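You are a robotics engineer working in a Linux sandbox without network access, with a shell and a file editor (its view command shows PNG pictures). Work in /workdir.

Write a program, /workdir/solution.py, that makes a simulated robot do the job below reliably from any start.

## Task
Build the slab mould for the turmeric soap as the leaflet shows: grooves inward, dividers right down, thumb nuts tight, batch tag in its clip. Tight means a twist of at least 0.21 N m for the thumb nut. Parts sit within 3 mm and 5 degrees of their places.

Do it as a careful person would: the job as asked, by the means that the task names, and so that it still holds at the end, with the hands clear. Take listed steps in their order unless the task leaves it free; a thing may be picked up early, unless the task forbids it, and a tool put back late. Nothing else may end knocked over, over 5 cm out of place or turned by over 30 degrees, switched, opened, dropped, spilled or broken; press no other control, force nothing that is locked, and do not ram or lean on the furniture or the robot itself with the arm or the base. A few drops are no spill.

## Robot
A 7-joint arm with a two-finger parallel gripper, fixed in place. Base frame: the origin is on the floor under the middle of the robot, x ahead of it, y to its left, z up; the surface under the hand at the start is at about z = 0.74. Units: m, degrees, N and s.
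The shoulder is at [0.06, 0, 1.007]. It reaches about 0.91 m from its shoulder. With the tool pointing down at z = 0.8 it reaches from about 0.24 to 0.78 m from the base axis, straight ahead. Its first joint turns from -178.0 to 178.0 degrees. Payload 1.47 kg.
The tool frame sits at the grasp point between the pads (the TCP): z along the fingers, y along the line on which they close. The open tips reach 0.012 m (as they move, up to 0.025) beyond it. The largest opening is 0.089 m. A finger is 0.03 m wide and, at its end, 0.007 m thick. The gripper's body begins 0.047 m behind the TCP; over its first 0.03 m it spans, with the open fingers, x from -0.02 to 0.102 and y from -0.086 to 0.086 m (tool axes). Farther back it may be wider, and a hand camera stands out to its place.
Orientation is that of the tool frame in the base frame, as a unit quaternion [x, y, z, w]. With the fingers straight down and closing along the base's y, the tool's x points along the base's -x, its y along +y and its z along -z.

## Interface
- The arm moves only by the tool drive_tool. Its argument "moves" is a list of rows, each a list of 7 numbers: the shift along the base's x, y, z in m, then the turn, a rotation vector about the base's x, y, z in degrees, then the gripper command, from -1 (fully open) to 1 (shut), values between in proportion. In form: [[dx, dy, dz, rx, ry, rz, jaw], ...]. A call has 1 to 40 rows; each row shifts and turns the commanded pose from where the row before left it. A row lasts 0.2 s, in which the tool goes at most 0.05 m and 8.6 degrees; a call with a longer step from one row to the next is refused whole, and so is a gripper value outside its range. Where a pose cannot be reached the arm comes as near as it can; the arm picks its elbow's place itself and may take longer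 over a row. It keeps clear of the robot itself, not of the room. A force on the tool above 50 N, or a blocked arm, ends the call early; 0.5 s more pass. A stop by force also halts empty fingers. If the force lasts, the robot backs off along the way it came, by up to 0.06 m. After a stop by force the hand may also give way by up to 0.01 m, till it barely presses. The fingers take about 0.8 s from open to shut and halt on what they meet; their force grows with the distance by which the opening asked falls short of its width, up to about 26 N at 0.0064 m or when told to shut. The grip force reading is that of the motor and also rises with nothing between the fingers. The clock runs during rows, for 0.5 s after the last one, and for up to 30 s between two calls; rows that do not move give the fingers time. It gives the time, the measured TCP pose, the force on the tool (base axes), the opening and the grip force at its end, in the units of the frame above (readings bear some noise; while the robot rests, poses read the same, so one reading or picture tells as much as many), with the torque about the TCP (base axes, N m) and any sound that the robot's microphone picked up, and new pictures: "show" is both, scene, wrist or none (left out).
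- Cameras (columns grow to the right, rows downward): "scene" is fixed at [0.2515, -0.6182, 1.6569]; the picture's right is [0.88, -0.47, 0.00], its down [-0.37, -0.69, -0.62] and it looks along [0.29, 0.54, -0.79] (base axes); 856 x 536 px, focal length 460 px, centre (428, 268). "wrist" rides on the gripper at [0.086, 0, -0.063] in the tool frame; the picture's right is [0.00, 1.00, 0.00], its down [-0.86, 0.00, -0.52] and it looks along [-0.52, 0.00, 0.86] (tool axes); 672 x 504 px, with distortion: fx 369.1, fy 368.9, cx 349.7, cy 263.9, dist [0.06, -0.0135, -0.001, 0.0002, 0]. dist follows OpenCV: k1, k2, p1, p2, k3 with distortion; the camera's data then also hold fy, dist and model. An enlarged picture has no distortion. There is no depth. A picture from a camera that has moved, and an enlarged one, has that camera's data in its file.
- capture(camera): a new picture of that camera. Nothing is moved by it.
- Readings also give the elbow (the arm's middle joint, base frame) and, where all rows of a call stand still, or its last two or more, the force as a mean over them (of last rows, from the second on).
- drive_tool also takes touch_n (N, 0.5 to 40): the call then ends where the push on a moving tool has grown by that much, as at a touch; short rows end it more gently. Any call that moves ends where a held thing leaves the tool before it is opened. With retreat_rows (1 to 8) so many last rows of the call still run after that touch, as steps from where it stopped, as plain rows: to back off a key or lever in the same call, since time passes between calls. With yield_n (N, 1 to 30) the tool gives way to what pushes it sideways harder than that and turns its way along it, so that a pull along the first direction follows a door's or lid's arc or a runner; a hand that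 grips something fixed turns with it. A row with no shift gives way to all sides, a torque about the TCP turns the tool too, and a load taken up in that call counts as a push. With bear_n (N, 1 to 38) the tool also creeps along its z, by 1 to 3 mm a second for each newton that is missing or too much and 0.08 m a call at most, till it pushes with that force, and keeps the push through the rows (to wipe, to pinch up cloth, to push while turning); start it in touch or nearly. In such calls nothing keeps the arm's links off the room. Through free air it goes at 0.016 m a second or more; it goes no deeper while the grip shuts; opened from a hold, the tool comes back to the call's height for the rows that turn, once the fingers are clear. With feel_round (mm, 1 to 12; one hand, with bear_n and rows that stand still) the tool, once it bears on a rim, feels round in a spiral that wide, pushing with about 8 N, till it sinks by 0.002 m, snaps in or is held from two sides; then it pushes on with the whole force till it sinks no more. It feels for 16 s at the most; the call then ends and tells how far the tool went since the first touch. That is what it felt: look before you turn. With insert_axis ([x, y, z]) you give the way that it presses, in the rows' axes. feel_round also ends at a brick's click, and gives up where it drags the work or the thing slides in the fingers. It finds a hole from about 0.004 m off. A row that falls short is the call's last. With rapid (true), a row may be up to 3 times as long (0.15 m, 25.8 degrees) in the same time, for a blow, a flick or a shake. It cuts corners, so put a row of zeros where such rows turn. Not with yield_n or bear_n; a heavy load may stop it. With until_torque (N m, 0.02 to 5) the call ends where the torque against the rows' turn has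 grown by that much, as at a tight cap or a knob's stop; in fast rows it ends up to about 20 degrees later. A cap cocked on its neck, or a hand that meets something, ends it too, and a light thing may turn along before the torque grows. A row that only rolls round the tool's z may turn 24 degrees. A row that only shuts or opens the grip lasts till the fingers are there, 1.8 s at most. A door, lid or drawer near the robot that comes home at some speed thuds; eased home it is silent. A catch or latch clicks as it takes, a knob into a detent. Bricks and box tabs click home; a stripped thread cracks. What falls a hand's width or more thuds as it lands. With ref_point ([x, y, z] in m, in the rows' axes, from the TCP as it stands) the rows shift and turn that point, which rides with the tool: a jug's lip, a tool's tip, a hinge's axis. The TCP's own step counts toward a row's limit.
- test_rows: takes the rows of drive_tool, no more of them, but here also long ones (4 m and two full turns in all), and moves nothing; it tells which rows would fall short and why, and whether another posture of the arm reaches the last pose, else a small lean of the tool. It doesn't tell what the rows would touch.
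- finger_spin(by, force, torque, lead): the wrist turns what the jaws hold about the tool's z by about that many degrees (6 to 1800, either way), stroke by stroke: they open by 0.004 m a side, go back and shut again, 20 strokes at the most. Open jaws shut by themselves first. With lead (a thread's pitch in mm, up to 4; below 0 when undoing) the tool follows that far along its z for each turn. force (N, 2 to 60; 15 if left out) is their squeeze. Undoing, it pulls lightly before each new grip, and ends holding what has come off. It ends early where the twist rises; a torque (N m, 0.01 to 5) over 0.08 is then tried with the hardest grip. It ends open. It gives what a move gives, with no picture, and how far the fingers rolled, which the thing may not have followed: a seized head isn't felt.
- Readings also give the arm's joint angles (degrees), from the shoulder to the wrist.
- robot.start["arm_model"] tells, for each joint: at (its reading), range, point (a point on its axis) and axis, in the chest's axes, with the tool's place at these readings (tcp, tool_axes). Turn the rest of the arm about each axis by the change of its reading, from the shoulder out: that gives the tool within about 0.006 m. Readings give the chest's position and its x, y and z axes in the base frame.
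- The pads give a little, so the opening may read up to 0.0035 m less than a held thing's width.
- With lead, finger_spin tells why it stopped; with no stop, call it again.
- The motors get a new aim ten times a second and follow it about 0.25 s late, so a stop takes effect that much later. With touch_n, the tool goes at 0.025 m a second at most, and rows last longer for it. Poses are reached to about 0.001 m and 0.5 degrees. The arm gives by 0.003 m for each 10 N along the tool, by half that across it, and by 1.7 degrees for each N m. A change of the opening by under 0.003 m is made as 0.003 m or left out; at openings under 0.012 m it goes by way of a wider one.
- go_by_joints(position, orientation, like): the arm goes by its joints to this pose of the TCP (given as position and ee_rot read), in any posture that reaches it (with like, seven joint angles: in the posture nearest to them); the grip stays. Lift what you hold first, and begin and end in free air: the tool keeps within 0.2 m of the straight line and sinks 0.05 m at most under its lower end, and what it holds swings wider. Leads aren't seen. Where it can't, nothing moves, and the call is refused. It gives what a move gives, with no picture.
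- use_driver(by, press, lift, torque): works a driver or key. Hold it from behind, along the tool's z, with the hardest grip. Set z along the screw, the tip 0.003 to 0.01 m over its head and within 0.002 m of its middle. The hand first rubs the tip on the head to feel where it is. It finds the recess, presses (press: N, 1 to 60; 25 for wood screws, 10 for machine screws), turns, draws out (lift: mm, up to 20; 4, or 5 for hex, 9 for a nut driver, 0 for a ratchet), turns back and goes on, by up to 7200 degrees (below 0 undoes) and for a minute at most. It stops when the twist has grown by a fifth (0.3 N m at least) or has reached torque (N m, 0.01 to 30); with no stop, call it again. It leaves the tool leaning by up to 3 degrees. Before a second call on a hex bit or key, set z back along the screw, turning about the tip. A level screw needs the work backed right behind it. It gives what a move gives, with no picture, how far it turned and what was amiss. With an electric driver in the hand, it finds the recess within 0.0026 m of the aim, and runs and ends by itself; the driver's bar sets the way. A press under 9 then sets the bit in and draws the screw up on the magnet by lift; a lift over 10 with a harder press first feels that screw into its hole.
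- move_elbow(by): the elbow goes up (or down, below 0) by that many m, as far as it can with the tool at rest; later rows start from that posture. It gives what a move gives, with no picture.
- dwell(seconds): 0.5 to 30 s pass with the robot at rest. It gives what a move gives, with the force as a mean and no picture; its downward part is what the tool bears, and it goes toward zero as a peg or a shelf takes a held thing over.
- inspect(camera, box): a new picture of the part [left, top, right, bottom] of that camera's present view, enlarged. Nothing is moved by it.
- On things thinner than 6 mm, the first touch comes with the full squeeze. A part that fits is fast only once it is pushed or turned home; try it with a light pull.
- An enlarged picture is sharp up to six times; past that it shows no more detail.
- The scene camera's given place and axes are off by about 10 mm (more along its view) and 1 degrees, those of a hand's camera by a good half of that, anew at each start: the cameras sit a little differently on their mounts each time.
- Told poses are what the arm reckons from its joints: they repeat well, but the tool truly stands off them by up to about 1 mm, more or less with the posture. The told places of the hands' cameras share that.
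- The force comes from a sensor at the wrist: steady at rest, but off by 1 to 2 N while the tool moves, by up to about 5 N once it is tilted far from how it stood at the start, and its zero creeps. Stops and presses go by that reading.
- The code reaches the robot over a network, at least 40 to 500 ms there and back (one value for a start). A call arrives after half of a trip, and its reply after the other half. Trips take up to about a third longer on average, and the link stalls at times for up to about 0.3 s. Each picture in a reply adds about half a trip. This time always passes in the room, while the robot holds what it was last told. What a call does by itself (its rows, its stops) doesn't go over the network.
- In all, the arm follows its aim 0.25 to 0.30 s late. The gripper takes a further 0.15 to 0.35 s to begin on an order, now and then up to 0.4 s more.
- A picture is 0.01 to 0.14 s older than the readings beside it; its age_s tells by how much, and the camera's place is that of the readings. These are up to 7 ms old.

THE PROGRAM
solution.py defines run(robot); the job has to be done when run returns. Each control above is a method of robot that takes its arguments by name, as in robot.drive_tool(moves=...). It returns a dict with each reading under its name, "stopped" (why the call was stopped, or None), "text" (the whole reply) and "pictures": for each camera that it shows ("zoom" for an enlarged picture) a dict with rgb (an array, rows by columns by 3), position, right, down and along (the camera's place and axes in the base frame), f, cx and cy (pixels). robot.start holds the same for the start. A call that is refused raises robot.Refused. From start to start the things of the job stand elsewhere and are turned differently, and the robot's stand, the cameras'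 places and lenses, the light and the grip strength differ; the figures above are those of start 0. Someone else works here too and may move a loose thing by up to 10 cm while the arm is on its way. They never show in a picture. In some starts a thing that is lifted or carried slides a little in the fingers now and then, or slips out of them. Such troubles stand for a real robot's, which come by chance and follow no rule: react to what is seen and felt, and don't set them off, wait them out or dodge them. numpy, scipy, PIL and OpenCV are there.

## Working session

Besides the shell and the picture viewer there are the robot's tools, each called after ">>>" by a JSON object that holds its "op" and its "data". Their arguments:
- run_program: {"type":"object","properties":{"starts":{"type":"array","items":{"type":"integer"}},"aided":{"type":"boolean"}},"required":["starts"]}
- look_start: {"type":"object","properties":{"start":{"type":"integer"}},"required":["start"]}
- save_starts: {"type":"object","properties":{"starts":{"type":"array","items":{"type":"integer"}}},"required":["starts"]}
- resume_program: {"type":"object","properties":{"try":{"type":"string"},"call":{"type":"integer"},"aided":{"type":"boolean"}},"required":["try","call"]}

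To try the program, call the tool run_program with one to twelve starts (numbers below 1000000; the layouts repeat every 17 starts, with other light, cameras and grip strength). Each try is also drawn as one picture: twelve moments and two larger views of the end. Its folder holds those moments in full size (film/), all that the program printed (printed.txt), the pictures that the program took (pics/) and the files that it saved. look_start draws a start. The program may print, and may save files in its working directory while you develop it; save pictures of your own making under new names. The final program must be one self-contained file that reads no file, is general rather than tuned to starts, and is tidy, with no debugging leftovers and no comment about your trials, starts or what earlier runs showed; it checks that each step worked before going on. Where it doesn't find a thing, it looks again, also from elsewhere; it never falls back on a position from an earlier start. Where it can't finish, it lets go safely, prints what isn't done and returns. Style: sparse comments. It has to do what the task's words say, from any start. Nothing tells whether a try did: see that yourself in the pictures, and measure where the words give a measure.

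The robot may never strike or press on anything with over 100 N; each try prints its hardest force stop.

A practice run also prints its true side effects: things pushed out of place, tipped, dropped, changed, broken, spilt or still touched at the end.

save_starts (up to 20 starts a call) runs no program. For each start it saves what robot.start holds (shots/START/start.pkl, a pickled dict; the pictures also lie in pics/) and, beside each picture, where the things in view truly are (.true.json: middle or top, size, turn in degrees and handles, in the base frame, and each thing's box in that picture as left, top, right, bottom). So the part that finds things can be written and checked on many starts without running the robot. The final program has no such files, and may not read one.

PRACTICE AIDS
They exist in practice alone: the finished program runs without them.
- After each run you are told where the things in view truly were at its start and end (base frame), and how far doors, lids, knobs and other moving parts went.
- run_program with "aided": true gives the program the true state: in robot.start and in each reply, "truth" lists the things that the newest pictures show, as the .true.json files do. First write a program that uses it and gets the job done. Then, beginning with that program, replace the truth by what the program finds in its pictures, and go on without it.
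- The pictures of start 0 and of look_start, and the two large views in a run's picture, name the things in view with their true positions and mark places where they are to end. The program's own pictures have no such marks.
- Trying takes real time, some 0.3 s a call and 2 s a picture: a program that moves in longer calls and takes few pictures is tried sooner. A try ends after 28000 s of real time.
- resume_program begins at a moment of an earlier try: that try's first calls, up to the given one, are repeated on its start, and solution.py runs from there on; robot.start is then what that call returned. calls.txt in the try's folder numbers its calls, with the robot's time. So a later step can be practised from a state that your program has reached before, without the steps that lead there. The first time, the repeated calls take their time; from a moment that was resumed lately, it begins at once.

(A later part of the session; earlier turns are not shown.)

```bash
cd /workdir && cat src/a_base.py src/b_arm.py src/c_shapes.py
```

```text
"""Builds the slab mould: finds every part with the hand camera, fits it to its place and checks it."""
from itertools import product

import cv2
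import numpy as np
from numpy.linalg import inv, norm
from scipy.spatial.transform import Rotation

MM = 1e-3
DEG = np.pi / 180
EX, EY, EZ = np.eye(3)


class Trouble(Exception):
    """A step that cannot be finished."""


class Surprise(Exception):
    """Things are not where they were thought to be: look again."""


# ---------------------------------------------------------------- poses

def rot(axis, angle):
    return Rotation.from_rotvec(np.asarray(axis, float) * angle).as_matrix()


def pose(p=(0, 0, 0), R=None):
    T = np.eye(4)
    T[:3, 3] = p
    if R is not None:
        T[:3, :3] = R
    return T


def apply(T, P):
    return np.asarray(P) @ T[:3, :3].T + T[:3, 3]


def shifted(T, d):
    return pose(T[:3, 3] + d, T[:3, :3])


def about(p, R):
    return pose(p - R @ p, R)


def twist(d):
    return pose(d[:3], Rotation.from_rotvec(d[3:]).as_matrix())


def rotvec(R):
    return Rotation.from_matrix(R).as_rotvec()


def untwist(T):
    return np.r_[T[:3, 3], rotvec(T[:3, :3])]


def apart(a, b):
    """A distance between two poses, in which a radian counts for 0.1 m."""
    return norm(untwist(inv(a) @ b) * [1, 1, 1, 0.1, 0.1, 0.1])


def unit(v):
    return v / np.maximum(norm(v, axis=-1, keepdims=True), 1e-12)


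def heading(v):
    return np.arctan2(v[1], v[0])


def wrap(a):
    return (a + np.pi) % (2 * np.pi) - np.pi


def hand(yaw, pitch=0.0):
    """Fingers down, the camera's side toward yaw, and the fingers swung toward that side by pitch."""
    return rot(EZ, yaw) @ rot(EX, np.pi) @ rot(EY, pitch)


def jaw_for(opening):
    return float(np.clip(0.978 - opening / 0.0452, -1, 1))


def tip_reach(opening):
    """How far the fingertips stand beyond the TCP."""
    return np.interp(opening, [0, 0.02, 0.035, 0.05, 0.065, 0.089], [0.0248, 0.0248, 0.024, 0.0224, 0.0196, 0.012])


# ---------------------------------------------------------------- arm

class Arm:
    FOLD, STRETCH = 0.2, 0.632

    def __init__(self, robot):
        self.robot = robot
        self.reply = robot.start
        self.jaw = -1.0
        self.aim = self.T
        model = robot.start["arm_model"]
        chest = pose(robot.start["chest position"], np.array(robot.start["chest axes"]).T)
        self.at = np.radians(model["at"])
        self.limits = np.radians(model["range"])
        self.points = apply(chest, model["point"])
        self.axes = unit(np.array(model["axis"]) @ chest[:3, :3].T)
        self.home = chest @ pose(model["tcp"], np.array(model["tool_axes"]).T)
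        self.shoulder = self.points[1]

    @property
    def T(self):
        return pose(self.reply["position"], Rotation.from_quat(self.reply["ee_rot"]).as_matrix())

    @property
    def load(self):
        """The upward force on the tool, and the torque about the line on which the fingers close."""
        force = self.reply.get("mean force", self.reply["wrist_force"])
        return np.array([force[2], self.reply["ft_torque"] @ self.T[:3, 1]])

    @property
    def opening(self):
        return self.reply["gripper_width"]

    def forward(self, q):
        T, J = np.eye(4), np.zeros((6, 7))
        for i in range(7):
            axis, point = T[:3, :3] @ self.axes[i], apply(T, self.points[i])
            J[:3, i], J[3:, i] = np.cross(point, axis), axis
            T = T @ about(self.points[i], rot(self.axes[i], q[i] - self.at[i]))
        T = T @ self.home
        J[:3] += np.cross(J[3:].T, T[:3, 3]).T
        return T, J

    def posture(self, T):
        """Joint angles for T with the elbow up, and how far they leave the tool from it."""
        q = np.array([self.bearing(T), 0.3, 0, 1.7, 0, 1.2, -self.swivel(T)])
        free = [0, 1, 3, 4, 5, 6]
        for _ in range(60):
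            now, J = self.forward(q)
            e = np.r_[T[:3, 3] - now[:3, 3], rotvec(T[:3, :3] @ now[:3, :3].T)]
            if norm(e) < 1e-4:
                break
            J = J[:, free]
            q[free] += np.clip(J.T @ np.linalg.solve(J @ J.T + 1e-4 * np.eye(6), e), -0.25, 0.25)
            q = np.clip(q, self.limits[:, 0] + 0.08, self.limits[:, 1] - 0.08)
        return q, norm(e)

    def bearing(self, T):
        return heading(T[:3, 3] - self.shoulder)

    def swivel(self, T):
        """Turn of the hand from the middle of the wrist's range."""
        return wrap(heading(T[:3, 1]) + np.pi / 2 - self.bearing(T))

    def stretch(self, T):
        """Distance from shoulder to wrist that T needs."""
        d = T[:3, 3] - 0.247 * T[:3, 2] - self.shoulder
        along = d @ T[:3, 2]
        return np.hypot(norm(d - along * T[:3, 2]) - 0.076, along)

    def reaches(self, T):
        return self.FOLD < self.stretch(T) < self.STRETCH and abs(self.swivel(T)) < 160 * DEG

    def within_reach(self, T):
        """T, moved toward or away from the shoulder as far as the arm needs."""
        for _ in range(100):
            if self.FOLD < self.stretch(T) < self.STRETCH:
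                break
            outward = unit((T[:3, 3] - 0.247 * T[:3, 2] - self.shoulder) * [1, 1, 0])
            T = shifted(T, outward * 0.003 * np.sign(0.4 - self.stretch(T)))
        return T

    def drive(self, poses, **options):
        """One row for each pose. Returns why it stopped, or None."""
        for first in range(0, len(poses), 40):
            path = [self.aim] + list(poses[first:first + 40])
            rows = [[*(b[:3, 3] - a[:3, 3]), *np.degrees(rotvec(b[:3, :3] @ a[:3, :3].T)), self.jaw]
                    for a, b in zip(path, path[1:])]
            self.reply = self.robot.drive_tool(moves=np.round(rows, 6).tolist(), **options)
            self.aim = path[-1]
            if self.reply["stopped"]:
                here = self.T
                near = [self.between(a, b, s) for a, b in zip(path, path[1:]) for s in np.linspace(0, 1, 11)]
                self.aim = min(near, key=lambda T: apart(T, here))
                if apart(self.aim, here) > 0.003:
                    self.aim = here
                log('      stop:', self.reply["stopped"][:90])  # dev
                return self.reply["stopped"]
        return None

    @staticmethod
    def between(a, b, s):
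        R = Rotation.from_rotvec(s * rotvec(b[:3, :3] @ a[:3, :3].T)).as_matrix() @ a[:3, :3]
        return pose(a[:3, 3] + s * (b[:3, 3] - a[:3, 3]), R)

    def line(self, a, b, step=0.04, turn=8 * DEG):
        """Poses from a to b, turning the way that keeps the wrist in its range."""
        yaw = self.swivel(b) - self.swivel(a) + wrap(self.bearing(b) - self.bearing(a))
        back = pose(b[:3, 3], rot(EZ, -yaw) @ b[:3, :3])
        angle = np.hypot(yaw, norm(rotvec(back[:3, :3] @ a[:3, :3].T)))
        n = int(max(1, np.ceil(norm(b[:3, 3] - a[:3, 3]) / step), np.ceil(angle / turn)))
        poses = []
        for s in np.arange(1, n + 1) / n:
            T = self.between(a, back, s)
            poses.append(pose(T[:3, 3], rot(EZ, s * yaw) @ T[:3, :3]))
        return poses

    def move(self, *goals, step=0.04, turn=8 * DEG, rest=0, **options):
        poses = [self.aim]
        for goal in goals:
            poses += self.line(poses[-1], goal, step, turn)
        return self.drive(poses[1:] + [poses[-1]] * rest, **options)

    def shift(self, d, **options):
        return self.move(shifted(self.aim, d), **options)

    def unwind(self):
        """Turns the wrist to the middle of its range."""
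        turn = np.radians(self.reply["joint angles"][6])
        n = int(abs(turn) / (8 * DEG)) + 1
        self.drive([self.aim @ pose(R=rot(EZ, -turn * k / n)) for k in range(1, n + 1)])

    def elbow_up(self):
        """Brings the arm back to its upright posture where it has drifted from it."""
        drift = abs(self.reply["joint angles"][2])
        if drift < 18:
            return
        q, miss = self.posture(self.aim)
        try:
            if drift > 33:
                self.reply = self.robot.move_elbow(by=0.3)
            if miss < 0.002:
                self.reply = self.robot.go_by_joints(position=self.aim[:3, 3].tolist(), like=np.degrees(q).tolist(),
                                                     orientation=Rotation.from_matrix(self.aim[:3, :3]).as_quat().tolist())
        except self.robot.Refused:
            log('   refused')  # dev
            self.aim = self.T

    def grip(self, opening):
        self.jaw = 1.0 if opening <= 0 else jaw_for(opening)
        return self.drive([self.aim] * 3)

    def rest(self, rows=4):
        return self.drive([self.aim] * rows)



# ---------------------------------------------------------------- shapes

class Shape:
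    """A block with notches and upright holes, in mm: kept as boxes and as points along its edges."""

    def __init__(self, size, cuts=(), holes=(), rounding=0.6, centre=(0, 0, 0)):
        self.half = np.array(size) / 2 * MM
        self.rounding = rounding * MM
        self.edges = np.zeros((0, 4, 3))
        cuts = np.array(cuts, float).reshape(-1, 2, 3) * MM
        grid = [np.unique(np.clip(np.r_[-h, h, cuts[:, :, a].ravel()], -h, h)) for a, h in enumerate(self.half)]
        middles = np.stack(np.meshgrid(*[(g[1:] + g[:-1]) / 2 for g in grid], indexing="ij"), -1)
        full = np.ones(middles.shape[:3], bool)
        for lo, hi in cuts:
            full &= ~((middles > lo) & (middles < hi)).all(-1)
        self.boxes = np.array([[[g[i + k] for g, i in zip(grid, cell)] for k in (0, 1)] for cell in np.argwhere(full)])
        full = np.pad(full, 1)
        for a, b, c in ((0, 1, 2), (1, 2, 0), (2, 0, 1)):
            cells, axes = full.transpose(a, b, c), np.eye(3)[[a, b, c]]
            for i, j, k in np.ndindex(len(grid[a]) - 1, len(grid[b]), len(grid[c])):
                around = cells[i + 1, j:j + 2, k:k + 2]
                if around.sum() == 1 and grid[a][i + 1] - grid[a][i] > 2.5 * MM:
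                    u, v = 1 - 2 * np.argwhere(around)[0]
                    ends = [[s, grid[b][j], grid[c][k]] @ axes for s in grid[a][i:i + 2]]
                    self.add_line(*ends, u * axes[1], v * axes[2])
        for x in holes:
            for side in (-1, 1):
                self.add_ring(np.array([x * MM, 0, side * self.half[2]]), -4 * MM, side * EZ)
        self.edges[:, 0] += np.array(centre) * MM
        self.boxes += np.array(centre) * MM
        self.hull = np.array([[self.boxes[:, 0].min(0), self.boxes[:, 1].max(0)]])

    def add_line(self, a, b, face, other):
        length = norm(b - a)
        n = int(np.clip(np.sqrt(length / MM) * 1.5, 4, 30))
        rows = [[a + s * (b - a), (b - a) / length, face, other] for s in (np.arange(n) + 0.75) / (n + 0.5)]
        self.edges = np.concatenate([self.edges, rows])

    def add_ring(self, centre, radius, face, n=16, lobes=0.0):
        """A rim round an upright axis; a radius below zero is a hole's."""
        rows = []
        for angle in 2 * np.pi * np.arange(n) / n:
            ray, r = rot(EZ, angle) @ EX, abs(radius) + lobes * np.cos(8 * angle)
            along = unit(r * np.cross(EZ, ray) - 8 * lobes * np.sin(8 * angle) * ray)
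            rows.append([centre + r * ray, along, face, np.sign(radius) * np.cross(along, EZ)])
        self.edges = np.concatenate([self.edges, rows])


def grooves(places, width, face):
    return [[(x - width / 2, face - 4, -99), (x + width / 2, 99, 99)] for x in places]


def slots(places, side):
    """Slots to the middle from the top (side 1) or the bottom (side -1), with wider mouths."""
    return [np.sort([(x - half, -99, side * z), (x + half, 99, side * 99)], axis=0)
            for x in places for half, z in ((2.7, -0.5), (3.7, 22.6))]


STUDS = np.array([(-134, -88, 0), (-134, 88, 0), (134, 88, 0), (134, -88, 0)]) * MM
STUD_HEIGHT = 0.073
SHEET = np.array([(-108, -79, 0), (108, -79, 0), (108, 79, 0), (-108, 79, 0)]) * MM
CROSSINGS = (-66, -22, 22, 66)


def base_shape():
    shape = Shape((320, 240, 20), rounding=0, centre=(0, 0, -10))
    shape.edges = shape.edges[:0]
    for a, b in zip(SHEET, np.roll(SHEET, 1, 0)):
        shape.add_line(a, (a + b) / 2, EZ, EZ)
        shape.add_line((a + b) / 2, b, EZ, EZ)
    studs = [[p - [0.003, 0.003, 0], p + [0.003, 0.003, STUD_HEIGHT]] for p in STUDS]
    shape.boxes = shape.hull = np.concatenate([shape.boxes, studs])
    return shape


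def nut_shape():
    shape = Shape((28, 28, 17), rounding=0.8)
    shape.edges = shape.edges[:0]
    for z, side in ((0.0085, 1), (-0.0035, -1)):
        shape.add_ring(z * EZ, 0.01335, side * EZ, 48, lobes=0.0006)
        shape.add_ring(side * 0.0085 * EZ, -0.0031, side * EZ)
    shape.add_ring(-0.0085 * EZ, 0.007, -EZ)
    shape.boxes = np.array([[(-x, -y, z), (x, y, 8.5)] for x, y, z in
                            ((11, 4.5, -3), (4.5, 11, -3), (8.5, 8.5, -3), (4.5, 4.5, -8.5))]) * MM
    return shape


def tag_shape():
    shape = Shape((50, 3, 82), rounding=0.3)
    shape.edges = shape.edges[:0]
    half = np.array([(12, 0, -41), (12, 0, 3), (25, 0, 9), (25, 0, 41)]) * MM
    outline, y = np.vstack([half, half[::-1] * [-1, 1, 1]]), 0.0015 * EY
    for before, a, b in zip(np.roll(outline, 1, 0), outline, np.roll(outline, -1, 0)):
        rim = np.cross(EY, unit(b - a))
        shape.add_line(a + y, b + y, EY, rim)
        shape.add_line(a - y, b - y, -EY, rim)
        if rim @ (before - a) < 0:
            shape.add_line(a - y, a + y, np.cross(EY, unit(a - before)), rim)
    shape.boxes = shape.hull = np.array([[(-25, -1.5, 9), (25, 1.5, 41)], [(-12, -1.5, -41), (12, 1.5, 9)]]) * MM
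    return shape


def blocks(boxes):
    """A shape that only takes up room; boxes are pairs of corners in m."""
    shape = Shape((1, 1, 1))
    shape.edges, shape.boxes = shape.edges[:0], np.array(boxes, float)
    shape.hull = shape.boxes
    return shape


SHAPES = {
    "frame": blocks([[(0, 0, 0), (0, 0, 0)]]),
    "base": base_shape(),
    "clip": Shape((35, 13.4, 13.6), [[(-12.5, -2, -99), (12.5, 2, 99)]], centre=(0, -110, 6.8)),
    "long wall": Shape((292, 18, 50), grooves((-114, 114), 13.4, 9) + grooves(CROSSINGS, 5.4, 9), holes=(-134, 134)),
    "short wall": Shape((164.6, 12, 50), grooves((-27, 27), 5.4, 6)),
    "long divider": Shape((222.6, 4, 50), slots(CROSSINGS, 1), rounding=0.3),
    "cross divider": Shape((164.6, 4, 50), slots((-27, 27), -1), rounding=0.3),
    "clamp bar": Shape((208, 34, 12), holes=(-88, 88)),
    "thumb nut": nut_shape(),
    "batch tag": tag_shape(),
}


class Part:
    def __init__(self, kind, T, shape=None):
        self.kind = kind
        self.shape = shape or SHAPES[kind]
        self.T = T
        self.place = None
        self.support, self.examined = 1.0, False

    @property
    def p(self):
        return self.T[:3, 3]


def gripper_boxes(opening):
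    """The fingers, their links and the body, in the tool frame."""
    y, tip = opening / 2, tip_reach(opening)
    half = np.array([[(-0.015, y, tip - 0.034), (0.015, y + 0.010, tip)],
                     [(-0.016, y, tip - 0.052), (0.016, y + 0.016, tip - 0.034)],
                     [(-0.019, y, tip - 0.075), (0.019, y + 0.030, tip - 0.052)],
                     [(-0.020, 0.0, -0.12), (0.020, y / 2 + 0.052, tip - 0.070)]])
    return np.concatenate([half, np.sort(half * [1, -1, 1], axis=1)])


def fingertips(opening):
    """The outline of the nearly shut fingers, a known target in the tool frame."""
    shape = Shape((1, 1, 1), rounding=0, centre=(0, 0, -200))
    shape.edges = shape.edges[:0]
    for side in (-1, 1):
        for x, inner, outer, top in ((15, 2, 7, 23.4), (10, 8, 13.5, 11.3)):
            corners = [(x, inner, top), (x, outer, top), (x, outer, top - 16)]
            a, b, c = (np.array(corners) * MM + opening / 2 * EY) * [1, side, 1]
            shape.add_line(a, b, EX, EZ)
            shape.add_line(b, c, EX, side * EY)
    return shape


def gap(Ta, a, Tb, b):
    """The least clearance between boxes a at Ta and boxes b at Tb; below zero where they overlap."""
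    T = inv(Ta) @ Tb
    R = T[:3, :3]
    x, y, z = R
    across = np.array([[0 * x, -z, y], [z, 0 * x, -x], [-y, x, 0 * x]]).transpose(1, 0, 2).reshape(3, 9)
    lengths = norm(across, axis=0)
    axes = np.c_[np.eye(3), R, across[:, lengths > 0.01] / lengths[lengths > 0.01]]
    between = np.abs((apply(T, b.mean(1))[None] - a.mean(1)[:, None]) @ axes)
    reach_a, reach_b = (a[:, 1] - a[:, 0]) / 2 @ np.abs(axes), (b[:, 1] - b[:, 0]) / 2 @ np.abs(R.T @ axes)
    return (between - reach_a[:, None] - reach_b).max(2).min()


def hand_boxes(opening):
    """All of the hand that may strike something, in the tool frame."""
    y, tip = opening / 2, tip_reach(opening)
    half = np.array([[(-0.015, y, tip - 0.013), (0.015, y + 0.007, tip)],
                     [(-0.015, y, tip - 0.045), (0.015, y + 0.0135, tip - 0.013)],
                     [(-0.018, y, tip - 0.062), (0.018, y + 0.026, tip - 0.045)],
                     [(-0.020, 0.0, -0.090), (0.020, y / 2 + 0.062, -0.040)],
                     [(0.0, 0.0, -0.120), (0.115, 0.030, -0.047)],
                     [(-0.045, 0.0, -0.250), (0.045, 0.050, -0.080)]])
    return np.concatenate([half, np.sort(half * [1, -1, 1], axis=1)])
```

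>>> {"op": "run_program", "data": {"starts": [170,171,172,173,174,175,176,177,178,179], "aided": true}}

```text
start 170: the program ran to its end; ended at 1832 s after 567 calls; force stops 0; side effects: none; picture: runs/033_start170/film.png
truly, at the start (base frame, m): mould base middle [0.553, 0.003, 0.786], turned -89.0 degrees; short mould wall middle [0.647, -0.406, 0.773], turned -6.0 degrees; long divider middle [0.585, 0.344, 0.773], turned 0.0 degrees; clamp bar middle [0.585, 0.262, 0.754], turned -90.0 degrees; long mould wall middle [0.591, 0.536, 0.765], turned -17.0 degrees; long mould wall middle [0.585, 0.388, 0.773], turned 180.0 degrees; long divider middle [0.585, 0.306, 0.773], turned 0.0 degrees; clamp bar middle [0.585, 0.214, 0.754], turned -90.0 degrees; short mould wall middle [0.642, -0.452, 0.773], turned -6.0 degrees; cross divider middle [0.663, -0.24, 0.773], turned -6.0 degrees; cross divider middle [0.659, -0.281, 0.773], turned -6.0 degrees; cross divider middle [0.655, -0.322, 0.773], turned -6.0 degrees; batch tag middle [0.478, -0.436, 0.789], turned -6.0 degrees; cross divider middle [0.651, -0.362, 0.773], turned -6.0 degrees; thumb nut middle [0.528, -0.214, 0.756], turned -118.0 degrees; thumb nut middle [0.444, -0.253, 0.756], turned -143.0 degrees
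truly, at the end (base frame, m): mould base middle [0.552, 0.004, 0.786], turned -89.0 degrees; short mould wall middle [0.551, 0.118, 0.785], turned -179.0 degrees; long divider middle [0.58, 0.004, 0.785], turned -89.0 degrees; clamp bar middle [0.553, -0.13, 0.816], turned -89.0 degrees; long mould wall middle [0.641, 0.005, 0.785], turned 91.0 degrees; long mould wall middle [0.464, 0.002, 0.785], turned -89.0 degrees; long divider middle [0.526, 0.003, 0.785], turned -89.0 degrees; clamp bar middle [0.549, 0.138, 0.816], turned -89.0 degrees; short mould wall middle [0.555, -0.11, 0.785], turned 1.0 degrees; cross divider middle [0.552, 0.07, 0.785], turned 1.0 degrees; cross divider middle [0.553, 0.026, 0.785], turned 1.0 degrees; cross divider middle [0.554, -0.018, 0.785], turned 1.0 degrees; batch tag middle [0.443, 0.003, 0.801], turned -89.0 degrees; cross divider middle [0.554, -0.062, 0.785], turned 1.0 degrees; thumb nut middle [0.462, 0.136, 0.83], turned -58.0 degrees; thumb nut middle [0.638, 0.139, 0.83], turned -105.0 degrees

start 171: the program ran to its end; ended at 2066 s after 716 calls; force stops 0; side effects: none; picture: runs/033_start171/film.png
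truly, at the start (base frame, m): mould base middle [0.511, 0.102, 0.786], turned -90.0 degrees; short mould wall middle [0.544, -0.294, 0.773], turned -7.0 degrees; long divider middle [0.489, 0.463, 0.773], turned 6.0 degrees; clamp bar middle [0.497, 0.381, 0.754], turned -84.0 degrees; long mould wall middle [0.479, 0.557, 0.773], turned -174.0 degrees; long mould wall middle [0.484, 0.507, 0.773], turned -174.0 degrees; long divider middle [0.492, 0.425, 0.773], turned 6.0 degrees; clamp bar middle [0.502, 0.334, 0.754], turned -84.0 degrees; short mould wall middle [0.538, -0.34, 0.773], turned -7.0 degrees; cross divider middle [0.565, -0.128, 0.773], turned -7.0 degrees; cross divider middle [0.56, -0.169, 0.773], turned -7.0 degrees; cross divider middle [0.554, -0.21, 0.773], turned -7.0 degrees; batch tag middle [0.374, -0.319, 0.789], turned -7.0 degrees; cross divider middle [0.549, -0.251, 0.773], turned -7.0 degrees; thumb nut middle [0.431, -0.112, 0.756], turned -97.0 degrees; thumb nut middle [0.363, -0.118, 0.756], turned -59.0 degrees
truly, at the end (base frame, m): mould base middle [0.51, 0.103, 0.786], turned -90.0 degrees; short mould wall middle [0.511, -0.012, 0.785], turned 0.0 degrees; long divider middle [0.538, 0.103, 0.785], turned 90.0 degrees; clamp bar middle [0.51, -0.031, 0.816], turned -90.0 degrees; long mould wall middle [0.422, 0.103, 0.785], turned -90.0 degrees; long mould wall middle [0.599, 0.102, 0.785], turned 90.0 degrees; long divider middle [0.484, 0.103, 0.785], turned 90.0 degrees; clamp bar middle [0.51, 0.237, 0.816], turned -91.0 degrees; short mould wall middle [0.511, 0.217, 0.785], turned 180.0 degrees; cross divider middle [0.511, 0.036, 0.785], turned 0.0 degrees; cross divider middle [0.511, 0.08, 0.785],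 turned 0.0 degrees; cross divider middle [0.511, 0.169, 0.785], turned 0.0 degrees; batch tag middle [0.4, 0.103, 0.801], turned 89.0 degrees; cross divider middle [0.511, 0.124, 0.785], turned 0.0 degrees; thumb nut middle [0.423, 0.237, 0.83], turned -27.0 degrees; thumb nut middle [0.598, -0.032, 0.83], turned -77.0 degrees

start 172: the program ran to its end; ended at 2192 s after 802 calls; force stops 0; side effects: none; picture: runs/033_start172/film.png
truly, at the start (base frame, m): mould base middle [0.554, -0.002, 0.786], turned -87.0 degrees; short mould wall middle [0.606, -0.394, 0.773], turned 2.0 degrees; long divider middle [0.527, 0.357, 0.773], turned 1.0 degrees; clamp bar middle [0.529, 0.275, 0.754], turned -89.0 degrees; long mould wall middle [0.546, 0.522, 0.77], turned -21.0 degrees; long mould wall middle [0.39, 0.22, 0.773], turned -90.0 degrees; long divider middle [0.528, 0.319, 0.773], turned 1.0 degrees; clamp bar middle [0.53, 0.227, 0.754], turned -89.0 degrees; short mould wall middle [0.608, -0.44, 0.773], turned 2.0 degrees; cross divider middle [0.601, -0.227, 0.773], turned 2.0 degrees; cross divider middle [0.602, -0.268, 0.773], turned 2.0 degrees; cross divider middle [0.604, -0.309, 0.773], turned 2.0 degrees; batch tag middle [0.443, -0.446, 0.789], turned 2.0 degrees; cross divider middle [0.605, -0.35, 0.773], turned 2.0 degrees; thumb nut middle [0.466, -0.232, 0.756], turned -88.0 degrees; thumb nut middle [0.371, -0.262, 0.751], turned 113.0 degrees
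truly, at the end (base frame, m): mould base middle [0.553, -0.002, 0.786], turned -87.0 degrees; short mould wall middle [0.557, -0.116, 0.785], turned 3.0 degrees; long divider middle [0.58, -0.002, 0.785], turned -88.0 degrees; clamp bar middle [0.559, -0.137, 0.816], turned -88.0 degrees; long mould wall middle [0.464, -0.007, 0.785], turned -87.0 degrees; long mould wall middle [0.642, 0.001, 0.785], turned 93.0 degrees; long divider middle [0.526, -0.004, 0.785], turned -88.0 degrees; clamp bar middle [0.548, 0.131, 0.816], turned -88.0 degrees; short mould wall middle [0.548, 0.112, 0.785], turned -177.0 degrees; cross divider middle [0.55, 0.064, 0.785], turned 3.0 degrees; cross divider middle [0.552, 0.02, 0.785], turned 3.0 degrees; cross divider middle [0.554, -0.024, 0.785], turned 3.0 degrees; batch tag middle [0.443, -0.007, 0.801], turned -87.0 degrees; cross divider middle [0.556, -0.069, 0.785], turned 3.0 degrees; thumb nut middle [0.635, 0.136, 0.83], turned -67.0 degrees; thumb nut middle [0.647, -0.132, 0.83], turned 76.0 degrees

start 173: the program ran to its end; ended at 2213 s after 914 calls; force stops 0; side effects: none; picture: runs/033_start173/film.png
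truly, at the start (base frame, m): mould base middle [0.609, 0.105, 0.786], turned -89.0 degrees; short mould wall middle [0.658, -0.265, 0.773], turned 0.0 degrees; long divider middle [0.586, 0.454, 0.773], turned -7.0 degrees; clamp bar middle [0.576, 0.373, 0.754], turned -97.0 degrees; long mould wall middle [0.542, 0.574, 0.773], turned 160.0 degrees; long mould wall middle [0.592, 0.498, 0.773], turned 173.0 degrees; long divider middle [0.581, 0.416, 0.773], turned -7.0 degrees; clamp bar middle [0.57, 0.325, 0.754], turned -97.0 degrees; short mould wall middle [0.658, -0.311, 0.773], turned 0.0 degrees; cross divider middle [0.658, -0.098, 0.773], turned 0.0 degrees; cross divider middle [0.658, -0.139, 0.773], turned 0.0 degrees; cross divider middle [0.658, -0.18, 0.773], turned 0.0 degrees; batch tag middle [0.493, -0.311, 0.789], turned 0.0 degrees; cross divider middle [0.658, -0.221, 0.773], turned 0.0 degrees; thumb nut middle [0.523, -0.098, 0.756], turned -90.0 degrees; thumb nut middle [0.452, -0.123, 0.756], turned 150.0 degrees
truly, at the end (base frame, m): mould base middle [0.608, 0.105, 0.786], turned -89.0 degrees; short mould wall middle [0.61, -0.008, 0.785], turned 1.0 degrees; long divider middle [0.636, 0.106, 0.785], turned 91.0 degrees; clamp bar middle [0.612, -0.029, 0.816], turned -88.0 degrees; long mould wall middle [0.52, 0.103, 0.785], turned -89.0 degrees; long mould wall middle [0.697, 0.108, 0.785], turned 91.0 degrees; long divider middle [0.582, 0.105, 0.785], turned 91.0 degrees; clamp bar middle [0.605, 0.239, 0.816], turned -88.0 degrees; short mould wall middle [0.607, 0.219, 0.785], turned -179.0 degrees; cross divider middle [0.609, 0.083, 0.785], turned 1.0 degrees; cross divider middle [0.608, 0.128, 0.785], turned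 1.0 degrees; cross divider middle [0.608, 0.172, 0.785], turned 1.0 degrees; batch tag middle [0.498, 0.102, 0.801], turned 92.0 degrees; cross divider middle [0.61, 0.039, 0.785], turned 2.0 degrees; thumb nut middle [0.518, 0.237, 0.83], turned -65.0 degrees; thumb nut middle [0.699, -0.027, 0.83], turned 168.0 degrees

start 174: the program ran to its end; ended at 1911 s after 683 calls; force stops 0; side effects: none; picture: runs/033_start174/film.png
truly, at the start (base frame, m): mould base middle [0.578, -0.003, 0.786], turned -93.0 degrees; short mould wall middle [0.648, -0.394, 0.773], turned -2.0 degrees; long divider middle [0.564, 0.369, 0.773], turned 0.0 degrees; clamp bar middle [0.564, 0.287, 0.754], turned -90.0 degrees; long mould wall middle [0.564, 0.463, 0.773], turned -180.0 degrees; long mould wall middle [0.606, 0.525, 0.749], turned 178.0 degrees; long divider middle [0.564, 0.331, 0.773], turned 0.0 degrees; clamp bar middle [0.564, 0.239, 0.754], turned -90.0 degrees; short mould wall middle [0.646, -0.44, 0.773], turned -2.0 degrees; cross divider middle [0.655, -0.228, 0.773], turned -2.0 degrees; cross divider middle [0.653, -0.269, 0.773], turned -2.0 degrees; cross divider middle [0.651, -0.31, 0.773], turned -2.0 degrees; batch tag middle [0.481, -0.433, 0.789], turned -2.0 degrees; cross divider middle [0.65, -0.351, 0.773], turned -2.0 degrees; thumb nut middle [0.539, -0.231, 0.756], turned -27.0 degrees; thumb nut middle [0.473, -0.272, 0.756], turned -92.0 degrees
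truly, at the end (base frame, m): mould base middle [0.578, -0.003, 0.786], turned -93.0 degrees; short mould wall middle [0.584, 0.11, 0.785], turned 177.0 degrees; long divider middle [0.605, -0.005, 0.785], turned 87.0 degrees; clamp bar middle [0.57, -0.137, 0.816], turned -93.0 degrees; long mould wall middle [0.666, -0.008, 0.785], turned 87.0 degrees; long mould wall middle [0.489, 0.002, 0.785], turned -93.0 degrees; long divider middle [0.551, -0.002, 0.785], turned 87.0 degrees; clamp bar middle [0.585, 0.131, 0.816], turned -93.0 degrees; short mould wall middle [0.571, -0.118, 0.785], turned -3.0 degrees; cross divider middle [0.582, 0.062, 0.785], turned -3.0 degrees; cross divider middle [0.579, 0.018, 0.785], turned -3.0 degrees; cross divider middle [0.576, -0.025, 0.785], turned -3.0 degrees; batch tag middle [0.467, 0.002, 0.801], turned 87.0 degrees; cross divider middle [0.574, -0.069, 0.785], turned -3.0 degrees; thumb nut middle [0.658, -0.141, 0.83], turned -21.0 degrees; thumb nut middle [0.482, -0.132, 0.83], turned -66.0 degrees

start 175: the program ran to its end; ended at 2021 s after 744 calls; force stops 0; side effects: none; picture: runs/033_start175/film.png
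truly, at the start (base frame, m): mould base middle [0.477, 0.013, 0.786], turned -93.0 degrees; short mould wall middle [0.564, -0.395, 0.773], turned -1.0 degrees; long divider middle [0.485, 0.344, 0.773], turned 0.0 degrees; clamp bar middle [0.485, 0.262, 0.754], turned -90.0 degrees; long mould wall middle [0.605, 0.514, 0.765], turned -175.0 degrees; long mould wall middle [0.485, 0.388, 0.773], turned 180.0 degrees; long divider middle [0.485, 0.306, 0.773], turned 0.0 degrees; clamp bar middle [0.485, 0.214, 0.754], turned -90.0 degrees; short mould wall middle [0.563, -0.441, 0.773], turned -1.0 degrees; cross divider middle [0.566, -0.228, 0.773], turned -1.0 degrees; cross divider middle [0.565, -0.269, 0.773], turned -1.0 degrees; cross divider middle [0.565, -0.31, 0.773], turned -1.0 degrees; batch tag middle [0.398, -0.439, 0.789], turned -1.0 degrees; cross divider middle [0.564, -0.351, 0.773], turned -1.0 degrees; thumb nut middle [0.431, -0.226, 0.756], turned -91.0 degrees; thumb nut middle [0.371, -0.271, 0.756], turned -24.0 degrees
truly, at the end (base frame, m): mould base middle [0.476, 0.013, 0.786], turned -92.0 degrees; short mould wall middle [0.472, -0.101, 0.785], turned -2.0 degrees; long divider middle [0.504, 0.012, 0.785], turned 88.0 degrees; clamp bar middle [0.471, -0.12, 0.816], turned -92.0 degrees; long mould wall middle [0.564, 0.01, 0.785], turned 88.0 degrees; long mould wall middle [0.387, 0.016, 0.785], turned -92.0 degrees; long divider middle [0.45, 0.014, 0.785], turned 88.0 degrees; clamp bar middle [0.481, 0.148, 0.816], turned -92.0 degrees; short mould wall middle [0.482, 0.127, 0.785], turned 178.0 degrees; cross divider middle [0.48, 0.079, 0.785], turned -2.0 degrees; cross divider middle [0.477, 0.035, 0.785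], turned -2.0 degrees; cross divider middle [0.476, -0.009, 0.785], turned -2.0 degrees; batch tag middle [0.366, 0.017, 0.801], turned 88.0 degrees; cross divider middle [0.474, -0.053, 0.785], turned -2.0 degrees; thumb nut middle [0.558, -0.124, 0.83], turned -74.0 degrees; thumb nut middle [0.382, -0.117, 0.83], turned -38.0 degrees

start 176: the program ran to its end; ended at 1756 s after 641 calls; force stops 0; side effects: none; picture: runs/033_start176/film.png
truly, at the start (base frame, m): mould base middle [0.512, 0.164, 0.786], turned -88.0 degrees; short mould wall middle [0.585, -0.221, 0.773], turned 0.0 degrees; long divider middle [0.535, 0.494, 0.773], turned 0.0 degrees; clamp bar middle [0.535, 0.412, 0.754], turned -90.0 degrees; long mould wall middle [0.535, 0.588, 0.773], turned 180.0 degrees; long mould wall middle [0.535, 0.538, 0.773], turned 180.0 degrees; long divider middle [0.535, 0.456, 0.773], turned 0.0 degrees; clamp bar middle [0.535, 0.364, 0.754], turned -90.0 degrees; short mould wall middle [0.585, -0.267, 0.773], turned 0.0 degrees; cross divider middle [0.585, -0.054, 0.773], turned 0.0 degrees; cross divider middle [0.585, -0.095, 0.773], turned 0.0 degrees; cross divider middle [0.585, -0.136, 0.773], turned 0.0 degrees; batch tag middle [0.42, -0.267, 0.789], turned 0.0 degrees; cross divider middle [0.585, -0.177, 0.773], turned 0.0 degrees; thumb nut middle [0.468, -0.042, 0.756], turned 34.0 degrees; thumb nut middle [0.376, -0.094, 0.756], turned -156.0 degrees
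truly, at the end (base frame, m): mould base middle [0.511, 0.164, 0.786], turned -88.0 degrees; short mould wall middle [0.515, 0.05, 0.785], turned 1.0 degrees; long divider middle [0.539, 0.165, 0.785], turned 91.0 degrees; clamp bar middle [0.516, 0.031, 0.816], turned -88.0 degrees; long mould wall middle [0.6, 0.166, 0.785], turned 92.0 degrees; long mould wall middle [0.423, 0.162, 0.785], turned -88.0 degrees; long divider middle [0.485, 0.163, 0.785], turned 91.0 degrees; clamp bar middle [0.508, 0.298, 0.816], turned -88.0 degrees; short mould wall middle [0.509, 0.278, 0.785], turned -178.0 degrees; cross divider middle [0.514, 0.098, 0.785], turned 2.0 degrees; cross divider middle [0.513, 0.142, 0.785], turned 1.0 degrees; cross divider middle [0.511, 0.186, 0.785], turned 1.0 degrees; batch tag middle [0.402, 0.161, 0.801], turned 92.0 degrees; cross divider middle [0.511, 0.23, 0.785], turned 1.0 degrees; thumb nut middle [0.42, 0.296, 0.83], turned 24.0 degrees; thumb nut middle [0.603, 0.033, 0.83], turned -155.0 degrees

start 177: the program ran to its end; ended at 1996 s after 721 calls; force stops 0; side effects: none; picture: runs/033_start177/film.png
truly, at the start (base frame, m): mould base middle [0.403, 0.351, 0.786], turned -47.0 degrees; short mould wall middle [0.724, 0.103, 0.773], turned 42.0 degrees; long divider middle [0.17, 0.586, 0.773], turned 45.0 degrees; clamp bar middle [0.228, 0.528, 0.754], turned -45.0 degrees; long mould wall middle [0.077, 0.763, 0.765], turned -123.0 degrees; long mould wall middle [0.139, 0.617, 0.773], turned -135.0 degrees; long divider middle [0.197, 0.559, 0.773], turned 45.0 degrees; clamp bar middle [0.262, 0.494, 0.754], turned -45.0 degrees; short mould wall middle [0.755, 0.068, 0.773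], turned 42.0 degrees; cross divider middle [0.613, 0.227, 0.773], turned 42.0 degrees; cross divider middle [0.64, 0.197, 0.773], turned 42.0 degrees; cross divider middle [0.668, 0.166, 0.773], turned 42.0 degrees; batch tag middle [0.631, -0.041, 0.789], turned 42.0 degrees; cross divider middle [0.695, 0.135, 0.773], turned 42.0 degrees; thumb nut middle [0.512, 0.138, 0.756], turned -48.0 degrees; thumb nut middle [0.534, 0.089, 0.756], turned 115.0 degrees
truly, at the end (base frame, m): mould base middle [0.403, 0.351, 0.786], turned -47.0 degrees; short mould wall middle [0.482, 0.268, 0.785], turned 43.0 degrees; long divider middle [0.423, 0.37, 0.785], turned 133.0 degrees; clamp bar middle [0.495, 0.254, 0.816], turned -47.0 degrees; long mould wall middle [0.468, 0.412, 0.785], turned 133.0 degrees; long mould wall middle [0.338, 0.29, 0.785], turned -47.0 degrees; long divider middle [0.384, 0.333, 0.785], turned 133.0 degrees; clamp bar middle [0.311, 0.449, 0.816], turned -47.0 degrees; short mould wall middle [0.326, 0.435, 0.785], turned -137.0 degrees; cross divider middle [0.359, 0.4, 0.785], turned 43.0 degrees; cross divider middle [0.389, 0.368, 0.785], turned 43.0 degrees; cross divider middle [0.419, 0.335, 0.785], turned 43.0 degrees; batch tag middle [0.323, 0.276, 0.801], turned -47.0 degrees; cross divider middle [0.448, 0.303, 0.785], turned 43.0 degrees; thumb nut middle [0.376, 0.509, 0.83], turned -30.0 degrees; thumb nut middle [0.247, 0.388, 0.83], turned 158.0 degrees

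start 178: the program ran to its end; ended at 1766 s after 615 calls; force stops 0; side effects: none; picture: runs/033_start178/film.png
truly, at the start (base frame, m): mould base middle [0.616, 0.006, 0.786], turned -92.0 degrees; short mould wall middle [0.645, -0.395, 0.773], turned -3.0 degrees; long divider middle [0.585, 0.344, 0.773], turned 0.0 degrees; clamp bar middle [0.585, 0.262, 0.754], turned -90.0 degrees; long mould wall middle [0.585, 0.438, 0.773], turned 180.0 degrees; long mould wall middle [0.62, 0.53, 0.765], turned -18.0 degrees; long divider middle [0.585, 0.306, 0.773], turned 0.0 degrees; clamp bar middle [0.585, 0.214, 0.754], turned -90.0 degrees; short mould wall middle [0.643, -0.441, 0.773], turned -3.0 degrees; cross divider middle [0.653, -0.228, 0.773], turned -3.0 degrees; cross divider middle [0.651, -0.269, 0.773], turned -3.0 degrees; cross divider middle [0.649, -0.31, 0.773], turned -3.0 degrees; batch tag middle [0.478, -0.433, 0.789], turned -3.0 degrees; cross divider middle [0.647, -0.351, 0.773], turned -3.0 degrees; thumb nut middle [0.518, -0.222, 0.756], turned -93.0 degrees; thumb nut middle [0.471, -0.272, 0.756], turned -93.0 degrees
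truly, at the end (base frame, m): mould base middle [0.615, 0.005, 0.786], turned -93.0 degrees; short mould wall middle [0.619, 0.119, 0.785], turned 177.0 degrees; long divider middle [0.642, 0.004, 0.785], turned 88.0 degrees; clamp bar middle [0.609, -0.129, 0.816], turned -92.0 degrees; long mould wall middle [0.703, 0.0, 0.785], turned 87.0 degrees; long mould wall middle [0.526, 0.01, 0.785], turned -93.0 degrees; long divider middle [0.588, 0.007, 0.785], turned 88.0 degrees; clamp bar middle [0.621, 0.139, 0.816], turned -93.0 degrees; short mould wall middle [0.611, -0.109, 0.785], turned -3.0 degrees; cross divider middle [0.617, 0.071, 0.785], turned -3.0 degrees; cross divider middle [0.616, 0.027, 0.785], turned -3.0 degrees; cross divider middle [0.615, -0.016, 0.785], turned -3.0 degrees; batch tag middle [0.505, 0.01, 0.801], turned 87.0 degrees; cross divider middle [0.613, -0.061, 0.785], turned -3.0 degrees; thumb nut middle [0.533, 0.143, 0.83], turned -86.0 degrees; thumb nut middle [0.709, 0.135, 0.83], turned -71.0 degrees

start 179: the program ran to its end; ended at 2013 s after 650 calls; force stops 0; side effects: none; picture: runs/033_start179/film.png
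truly, at the start (base frame, m): mould base middle [0.572, -0.05, 0.786], turned -88.0 degrees; short mould wall middle [0.657, -0.445, 0.773], turned 1.0 degrees; long divider middle [0.585, 0.294, 0.773], turned 0.0 degrees; clamp bar middle [0.522, 0.208, 0.754], turned 81.0 degrees; long mould wall middle [0.585, 0.388, 0.773], turned 180.0 degrees; long mould wall middle [0.585, 0.338, 0.773], turned 180.0 degrees; long divider middle [0.585, 0.256, 0.773], turned 0.0 degrees; clamp bar middle [0.599, 0.492, 0.746], turned 105.0 degrees; short mould wall middle [0.657, -0.491, 0.773], turned 1.0 degrees; cross divider middle [0.653, -0.278, 0.773], turned 1.0 degrees; cross divider middle [0.654, -0.319, 0.773], turned 1.0 degrees; cross divider middle [0.655, -0.36, 0.773], turned 1.0 degrees; batch tag middle [0.492, -0.494, 0.789], turned 1.0 degrees; cross divider middle [0.656, -0.401, 0.773], turned 1.0 degrees; thumb nut middle [0.518, -0.281, 0.756], turned -89.0 degrees; thumb nut middle [0.398, -0.292, 0.748], turned -107.0 degrees
truly, at the end (base frame, m): mould base middle [0.572, -0.05, 0.786], turned -88.0 degrees; short mould wall middle [0.57, 0.065, 0.785], turned -178.0 degrees; long divider middle [0.6, -0.048, 0.785], turned -88.0 degrees; clamp bar middle [0.576, -0.183, 0.816], turned 92.0 degrees; long mould wall middle [0.483, -0.052, 0.785], turned -88.0 degrees; long mould wall middle [0.66, -0.046, 0.785], turned 92.0 degrees; long divider middle [0.546, -0.051, 0.785], turned -88.0 degrees; clamp bar middle [0.567, 0.085, 0.816], turned 92.0 degrees; short mould wall middle [0.576, -0.164, 0.785], turned 2.0 degrees; cross divider middle [0.572, -0.027, 0.785], turned 2.0 degrees; cross divider middle [0.573, -0.071, 0.785],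 turned 2.0 degrees; cross divider middle [0.575, -0.115, 0.785], turned 2.0 degrees; batch tag middle [0.462, -0.052, 0.801], turned -88.0 degrees; cross divider middle [0.571, 0.017, 0.785], turned 2.0 degrees; thumb nut middle [0.48, 0.082, 0.83], turned -67.0 degrees; thumb nut middle [0.656, 0.087, 0.83], turned -61.0 degrees
```

```bash
cd /workdir && python dev/sum.py 033
```

```text
033_start170 L0 DONE 1831s cpu 78s mem 199MB | worst 1.6 | minchk 0.79 | tn:feltx3
033_start171 L1 DONE 2065s cpu 89s mem 207MB | worst 1.4 | minchk 0.88 | cd:DROP rearr:cd [the fingers missed the thumb nut] tn:feltx3
033_start172 L2 DONE 2191s cpu 116s mem 205MB | worst 2.2 | minchk 0.48 | cd:backx3 tn:feltx2 rearr:tn tn:felt rearr:tn tn:felt bt:back bt:recheck bt:notin
033_start173 L3 DONE 2213s cpu 135s mem 205MB | worst 1.7 | minchk 0.81 | cd:backx5 [the cross divider does not go in] cd:back [the thumb nut is not where it was thought to be] tn:feltx3
033_start174 L4 DONE 1910s cpu 85s mem 207MB | worst 1.6 | minchk 0.59 | rearr:lw lw:backx2 tn:feltx2 bt:back bt:recheck bt:notin
033_start175 L5 DONE 2021s cpu 98s mem 199MB | worst 2.0 | minchk 0.81 | :refused cd:backx3 [the fingers missed the thumb nut] tn:refused rearr:tn tn:felt
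033_start176 L6 DONE 1756s cpu 70s mem 201MB | worst 2.3 | minchk 0.88 | :refused lw:refusedx2 [the fingers missed the thumb nut] tn:refused tn:feltx3
033_start177 L7 DONE 1996s cpu 96s mem 210MB | worst 1.4 | minchk 0.72 | tn:recheck tn:felt bt:DROP rearr:bt [the fingers missed the batch tag] rearr:bt bt:back
033_start178 L8 DONE 1766s cpu 69s mem 199MB | worst 2.0 | minchk 0.66 | tn:feltx2 bt:recheck bt:notin
033_start179 L9 DONE 2012s cpu 104s mem 212MB | worst 2.2 | minchk 0.65 | cd:backx2 [the thumb nut is not where it was thought to be] tn:felt tn:recheck
```

```bash
cd /workdir && cat src/g_job.py
```

```text
# ---------------------------------------------------------------- the job

CLEAR = TABLE + 0.125
TORQUES = (0.32,) * 4 + (0.28,) * 2 + (0.24,) * 4
BENCH_CORNER = np.array([-0.53, -0.13])
THREAD = 0.008
FIT = 0.0028
SLOT_THROAT = 0.0221
SLIDES = (0.0, 0.008, 0.016, 0.024)
CLOSE = ((-0.08, -0.03, 50), (0.08, -0.03, -50), (0, 0.03, 0))
SWEEP = [((0, -0.06, 0.38), (0, -0.06, 0), 0)] + [
    ((side * x, y, z), (side * to_x, to_y, 0), 0) for side in (-1, 1)
    for (x, y, z), (to_x, to_y) in (((0.19, -0.07, 0.36), (0.30, -0.06)), ((0.34, -0.15, 0.33), (0.34, -0.16)),
                                    ((0.47, -0.07, 0.36), (0.42, -0.06)), ((0.35, 0.03, 0.37), (0.37, 0.02)))]


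class Job:
    def __init__(self, robot):
        self.robot, self.arm, self.lens = robot, Arm(robot), Lens()
        self.base = self.site = None
        self.mould, self.loose, self.room, self.failed = [], [], [], []
        self.held = self.grip = self.taken_at = self.lost_at = None

    @property
    def parts(self):
        return self.mould + self.loose

    def free_places(self, kind):
        return [place for place in PLACES[kind]
                if not any(part.kind == kind and norm(part.place[:3, 3] - place[:3, 3]) < 0.01 for part in self.mould)]

    def placings(self, kind):
        """The free places with every turn in which a part may sit there, each with a cost."""
        count = 1 if "wall" in kind else 8 if kind == "thumb nut" else 2
        return [(0.6 * rank * (kind == "long wall"), place @ pose(R=rot(EZ, 2 * np.pi * k / count)))
                for rank, place in enumerate(self.free_places(kind)) for k in range(count)]

    # ------------------------------------------------------------ moving about

    def raised(self, T):
        low = lowest(T, hand_boxes(self.arm.opening))
        if self.held:
            low = min(low, lowest(T @ inv(self.grip.G), self.held.shape.hull))
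        return self.arm.within_reach(shifted(T, max(0, CLEAR - low) * EZ))

    def off_furniture(self, T):
        for thing, away in zip(self.room, (-EY, EX)):
            while gap(T, hand_boxes(0.005), thing.T, thing.shape.hull) < 0.005:
                T = shifted(T, self.site[:3, :3] @ away * 0.005)
        return T

    def travel(self, T):
        """Goes to T, or to above it, at a height that clears everything."""
        arm = self.arm
        for _ in range(3):
            start, end = self.raised(arm.aim), self.raised(T)
            stop = arm.move(start, *[self.raised(P) for P in arm.line(start, end, 0.034, 7 * DEG)], step=0.045, turn=8.4 * DEG, rest=2)
            self.check_hold()
            if not stop and apart(arm.T, end) < 0.006:
                arm.elbow_up()
                return self.check_hold()
            log('   travel short', mm(inv(end) @ arm.T), arm.reply['joint angles'])  # dev
            arm.aim = arm.T
            arm.move(self.raised(shifted(arm.aim, 0.1 * EZ - 0.07 * unit(arm.aim[:3, 3] * [1, 1, 0]))))
            arm.unwind()
            arm.elbow_up()
        raise Trouble("the arm does not get to its place")

    def check_hold(self):
        if self.held and self.arm.opening < min(self.grip.width - 0.002, 0.8 * self.grip.width):
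            log('   DROPPED', self.arm.T[:3, 3] * 1e3)  # dev
            self.held, self.lost_at = None, self.arm.T[:3, 3]
            raise Surprise("the part slipped out")

    def creep(self, T, touch=6.0, step=0.005):
        """Moves to T until it touches something; returns how far it is left from T."""
        stop = self.arm.move(T, step=step, touch_n=touch, rest=1)
        self.check_hold()
        return norm(self.arm.T[:3, 3] - T[:3, 3]) + 1e-6 if stop else 0.0

    def release(self):
        """Takes the push off what is held, lets go and draws back."""
        arm = self.arm
        arm.shift((arm.T[2, 3] - arm.aim[2, 3]) * EZ, rest=3)
        self.held = None
        arm.grip(self.grip.width + 0.008)
        self.withdraw()

    def withdraw(self):
        self.arm.move(self.arm.within_reach(self.arm.aim @ pose(-0.055 * EZ)), step=0.015)

    # ------------------------------------------------------------ looking

    def look(self):
        picture = self.robot.inspect(camera="wrist", box=[0, 0, 672, 504])
        keep(self, picture)  # dev
        if self.held:
            self.held.T = self.arm.T @ inv(self.grip.G)
        return View(picture["pictures"]["zoom"], self.arm.T, self.arm.opening, self.lens)

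    def peer(self, eye, target, yaw=0, frame=None):
        """A picture from eye toward target, both in the base's frame, from as near as the arm gets."""
        frame = self.base.T if frame is None else frame
        eye, target = apply(frame, [eye, target])
        for _ in range(3):
            along = unit(target - eye)
            down = unit(np.cross(along, rot(EZ, yaw * DEG) @ frame[:3, 0]))
            T = self.arm.within_reach(self.off_furniture(pose(eye, np.array([np.cross(down, along), down, along]).T) @ inv(CAMERA)))
            eye = apply(T, CAMERA[:3, 3])
        if not self.held:
            self.arm.jaw = jaw_for(0.005)
        self.travel(T)
        self.arm.rest(2)
        return self.look()

    def search_base(self):
        views = []
        for bearing in np.radians([-35, 10, 55, 100, -80]):
            self.travel(pose(self.arm.shoulder * [1, 1, 0] + rot(EZ, bearing) @ [0.42, 0, 1.15], hand(bearing, 40 * DEG)))
            self.arm.rest(2)
            views.append(self.look())
            if len(views) >= 3:
                if self.base is None:
                    self.lens.cast = colour_cast(views)
                T = find_base(views)
                if T is not None:
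                    return T
        raise Trouble("the mould base is not to be seen")

    def begin(self):
        """Finds the base, and with its liner the true seat of the camera."""
        arm = self.arm
        arm.jaw = jaw_for(0.005)
        arm.shift(max(0, 1.1 - arm.aim[2, 3]) * EZ)
        arm.unwind()
        arm.elbow_up()
        for _ in range(3):
            self.lens.seat = np.eye(4)
            T = self.search_base()
            self.base = Part("base", T)
            views = [self.peer(eye, (0, -0.01, 0), yaw) for eye, yaw in
                     (((0.11, -0.04, 0.22), -100), ((0.1, 0.03, 0.25), -20), ((0, 0, 0.3), 0),
                      ((-0.1, 0.03, 0.25), 20), ((-0.11, -0.04, 0.22), 100))]
            for windows in ((16, 12, 10, 8), (10, 8, 6, 5), (4, 3, 2.5), (2.5, 1.5, 1, 1)):
                support = calibrate(self.lens, self.base, [], views, windows)
            log('cal %.2f' % support, 'seat', mm(self.lens.seat), 'base', mm(inv(T) @ self.base.T))  # dev
            if support > 0.8:
                self.mould = [self.base, Part("clip", self.base.T)]
                self.site, self.room, self.lens.blur = self.base.T, furniture(self.base.T), blur_of(self.base, views)
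                return views
        raise Trouble("the mould base cannot be measured")

    def track_mould(self, views, span=0.004):
        """Follows the mould by small moves; tells whether the views bear it out."""
        before = [part.T for part in self.mould]
        others = self.parts + [self.held] * bool(self.held)
        search(self.mould, views, others, {0: span, 1: span})
        if span > 0.005:
            for spans in ({0: 0.004, 5: 0.04}, {1: 0.004, 5: 0.02}, {0: 0.003, 1: 0.003}):
                search(self.mould, views, others, spans)
        support, count = refine(self.mould, views, others, [2, 2, 0.5, 0.03, 0.03, 0.5])
        log('   mould %.2f %d' % (support, count), mm(inv(before[0]) @ self.base.T))  # dev
        if support > 0.62 and count > 15:
            return True
        for part, T in zip(self.mould, before):
            part.T = T
        return False

    def overview(self):
        """A picture of the whole mould, wherever it has got to."""
        for _ in range(3):
            view = self.peer((0, -0.02, 0.29), (0, -0.045, 0))
            if self.track_mould([view]) or self.track_mould([view], 0.015):
                return view
            nudge(self.mould, untwist(inv(self.base.T) @ self.search_base()))
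        raise Trouble("the mould is not to be made out")

    def survey(self, kind, first=()):
        """Finds all loose parts anew, and looks closer until those of this kind are among them.

        With the first views of the base, the camera's seat is fitted once more to all that is found.
        """
        earlier, self.loose = self.loose, []
        wanted = {name: len(self.free_places(name)) for name in PLACES}
        views = [self.overview()] + [self.peer(*sight, frame=self.site) for sight in SWEEP]
        if first:
            earlier = find_parts(views, self.mould, wanted)
            calibrate(self.lens, self.base, earlier, first + views, (2.5, 1.5, 1.5, 1, 1))
            self.mould[1].T = self.base.T
        else:
            earlier += [Part(kind, shifted(self.base.T @ place, z * EZ)) for place in self.free_places(kind) for z in (0, 0.006)]
        spots = [apply(self.site, [x, y, 0]) for x in (0.33, -0.38, 0) for y in (-0.12, 0.06)]
        if self.lost_at is not None:
            spots.insert(0, np.r_[self.lost_at[:2], self.site[2, 3]])
        studied = []
        for _ in range(12):
            earlier = self.loose = find_parts(views, self.mould, wanted, earlier)
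            own = [part for part in self.loose if part.kind == kind]
            doubts = [part.p for part in own if part.support < SURE]
            if len(own) < wanted[kind]:
                doubts += spots
            doubts = [p for p in doubts if all(norm((p - other)[:2]) > 0.05 for other in studied)]
            if not doubts:
                break
            studied.append(doubts[0])
            views += self.study(doubts[0], 0.25)
        self.lost_at = None
        if first:
            self.room += racks(self.loose)
        log('survey', ' '.join('%s%s%.0f' % (p.kind[0], p.kind.split()[1][0], p.support * 100) for p in self.loose), len(views), 'seat', mm(self.lens.seat), usage())  # dev
```

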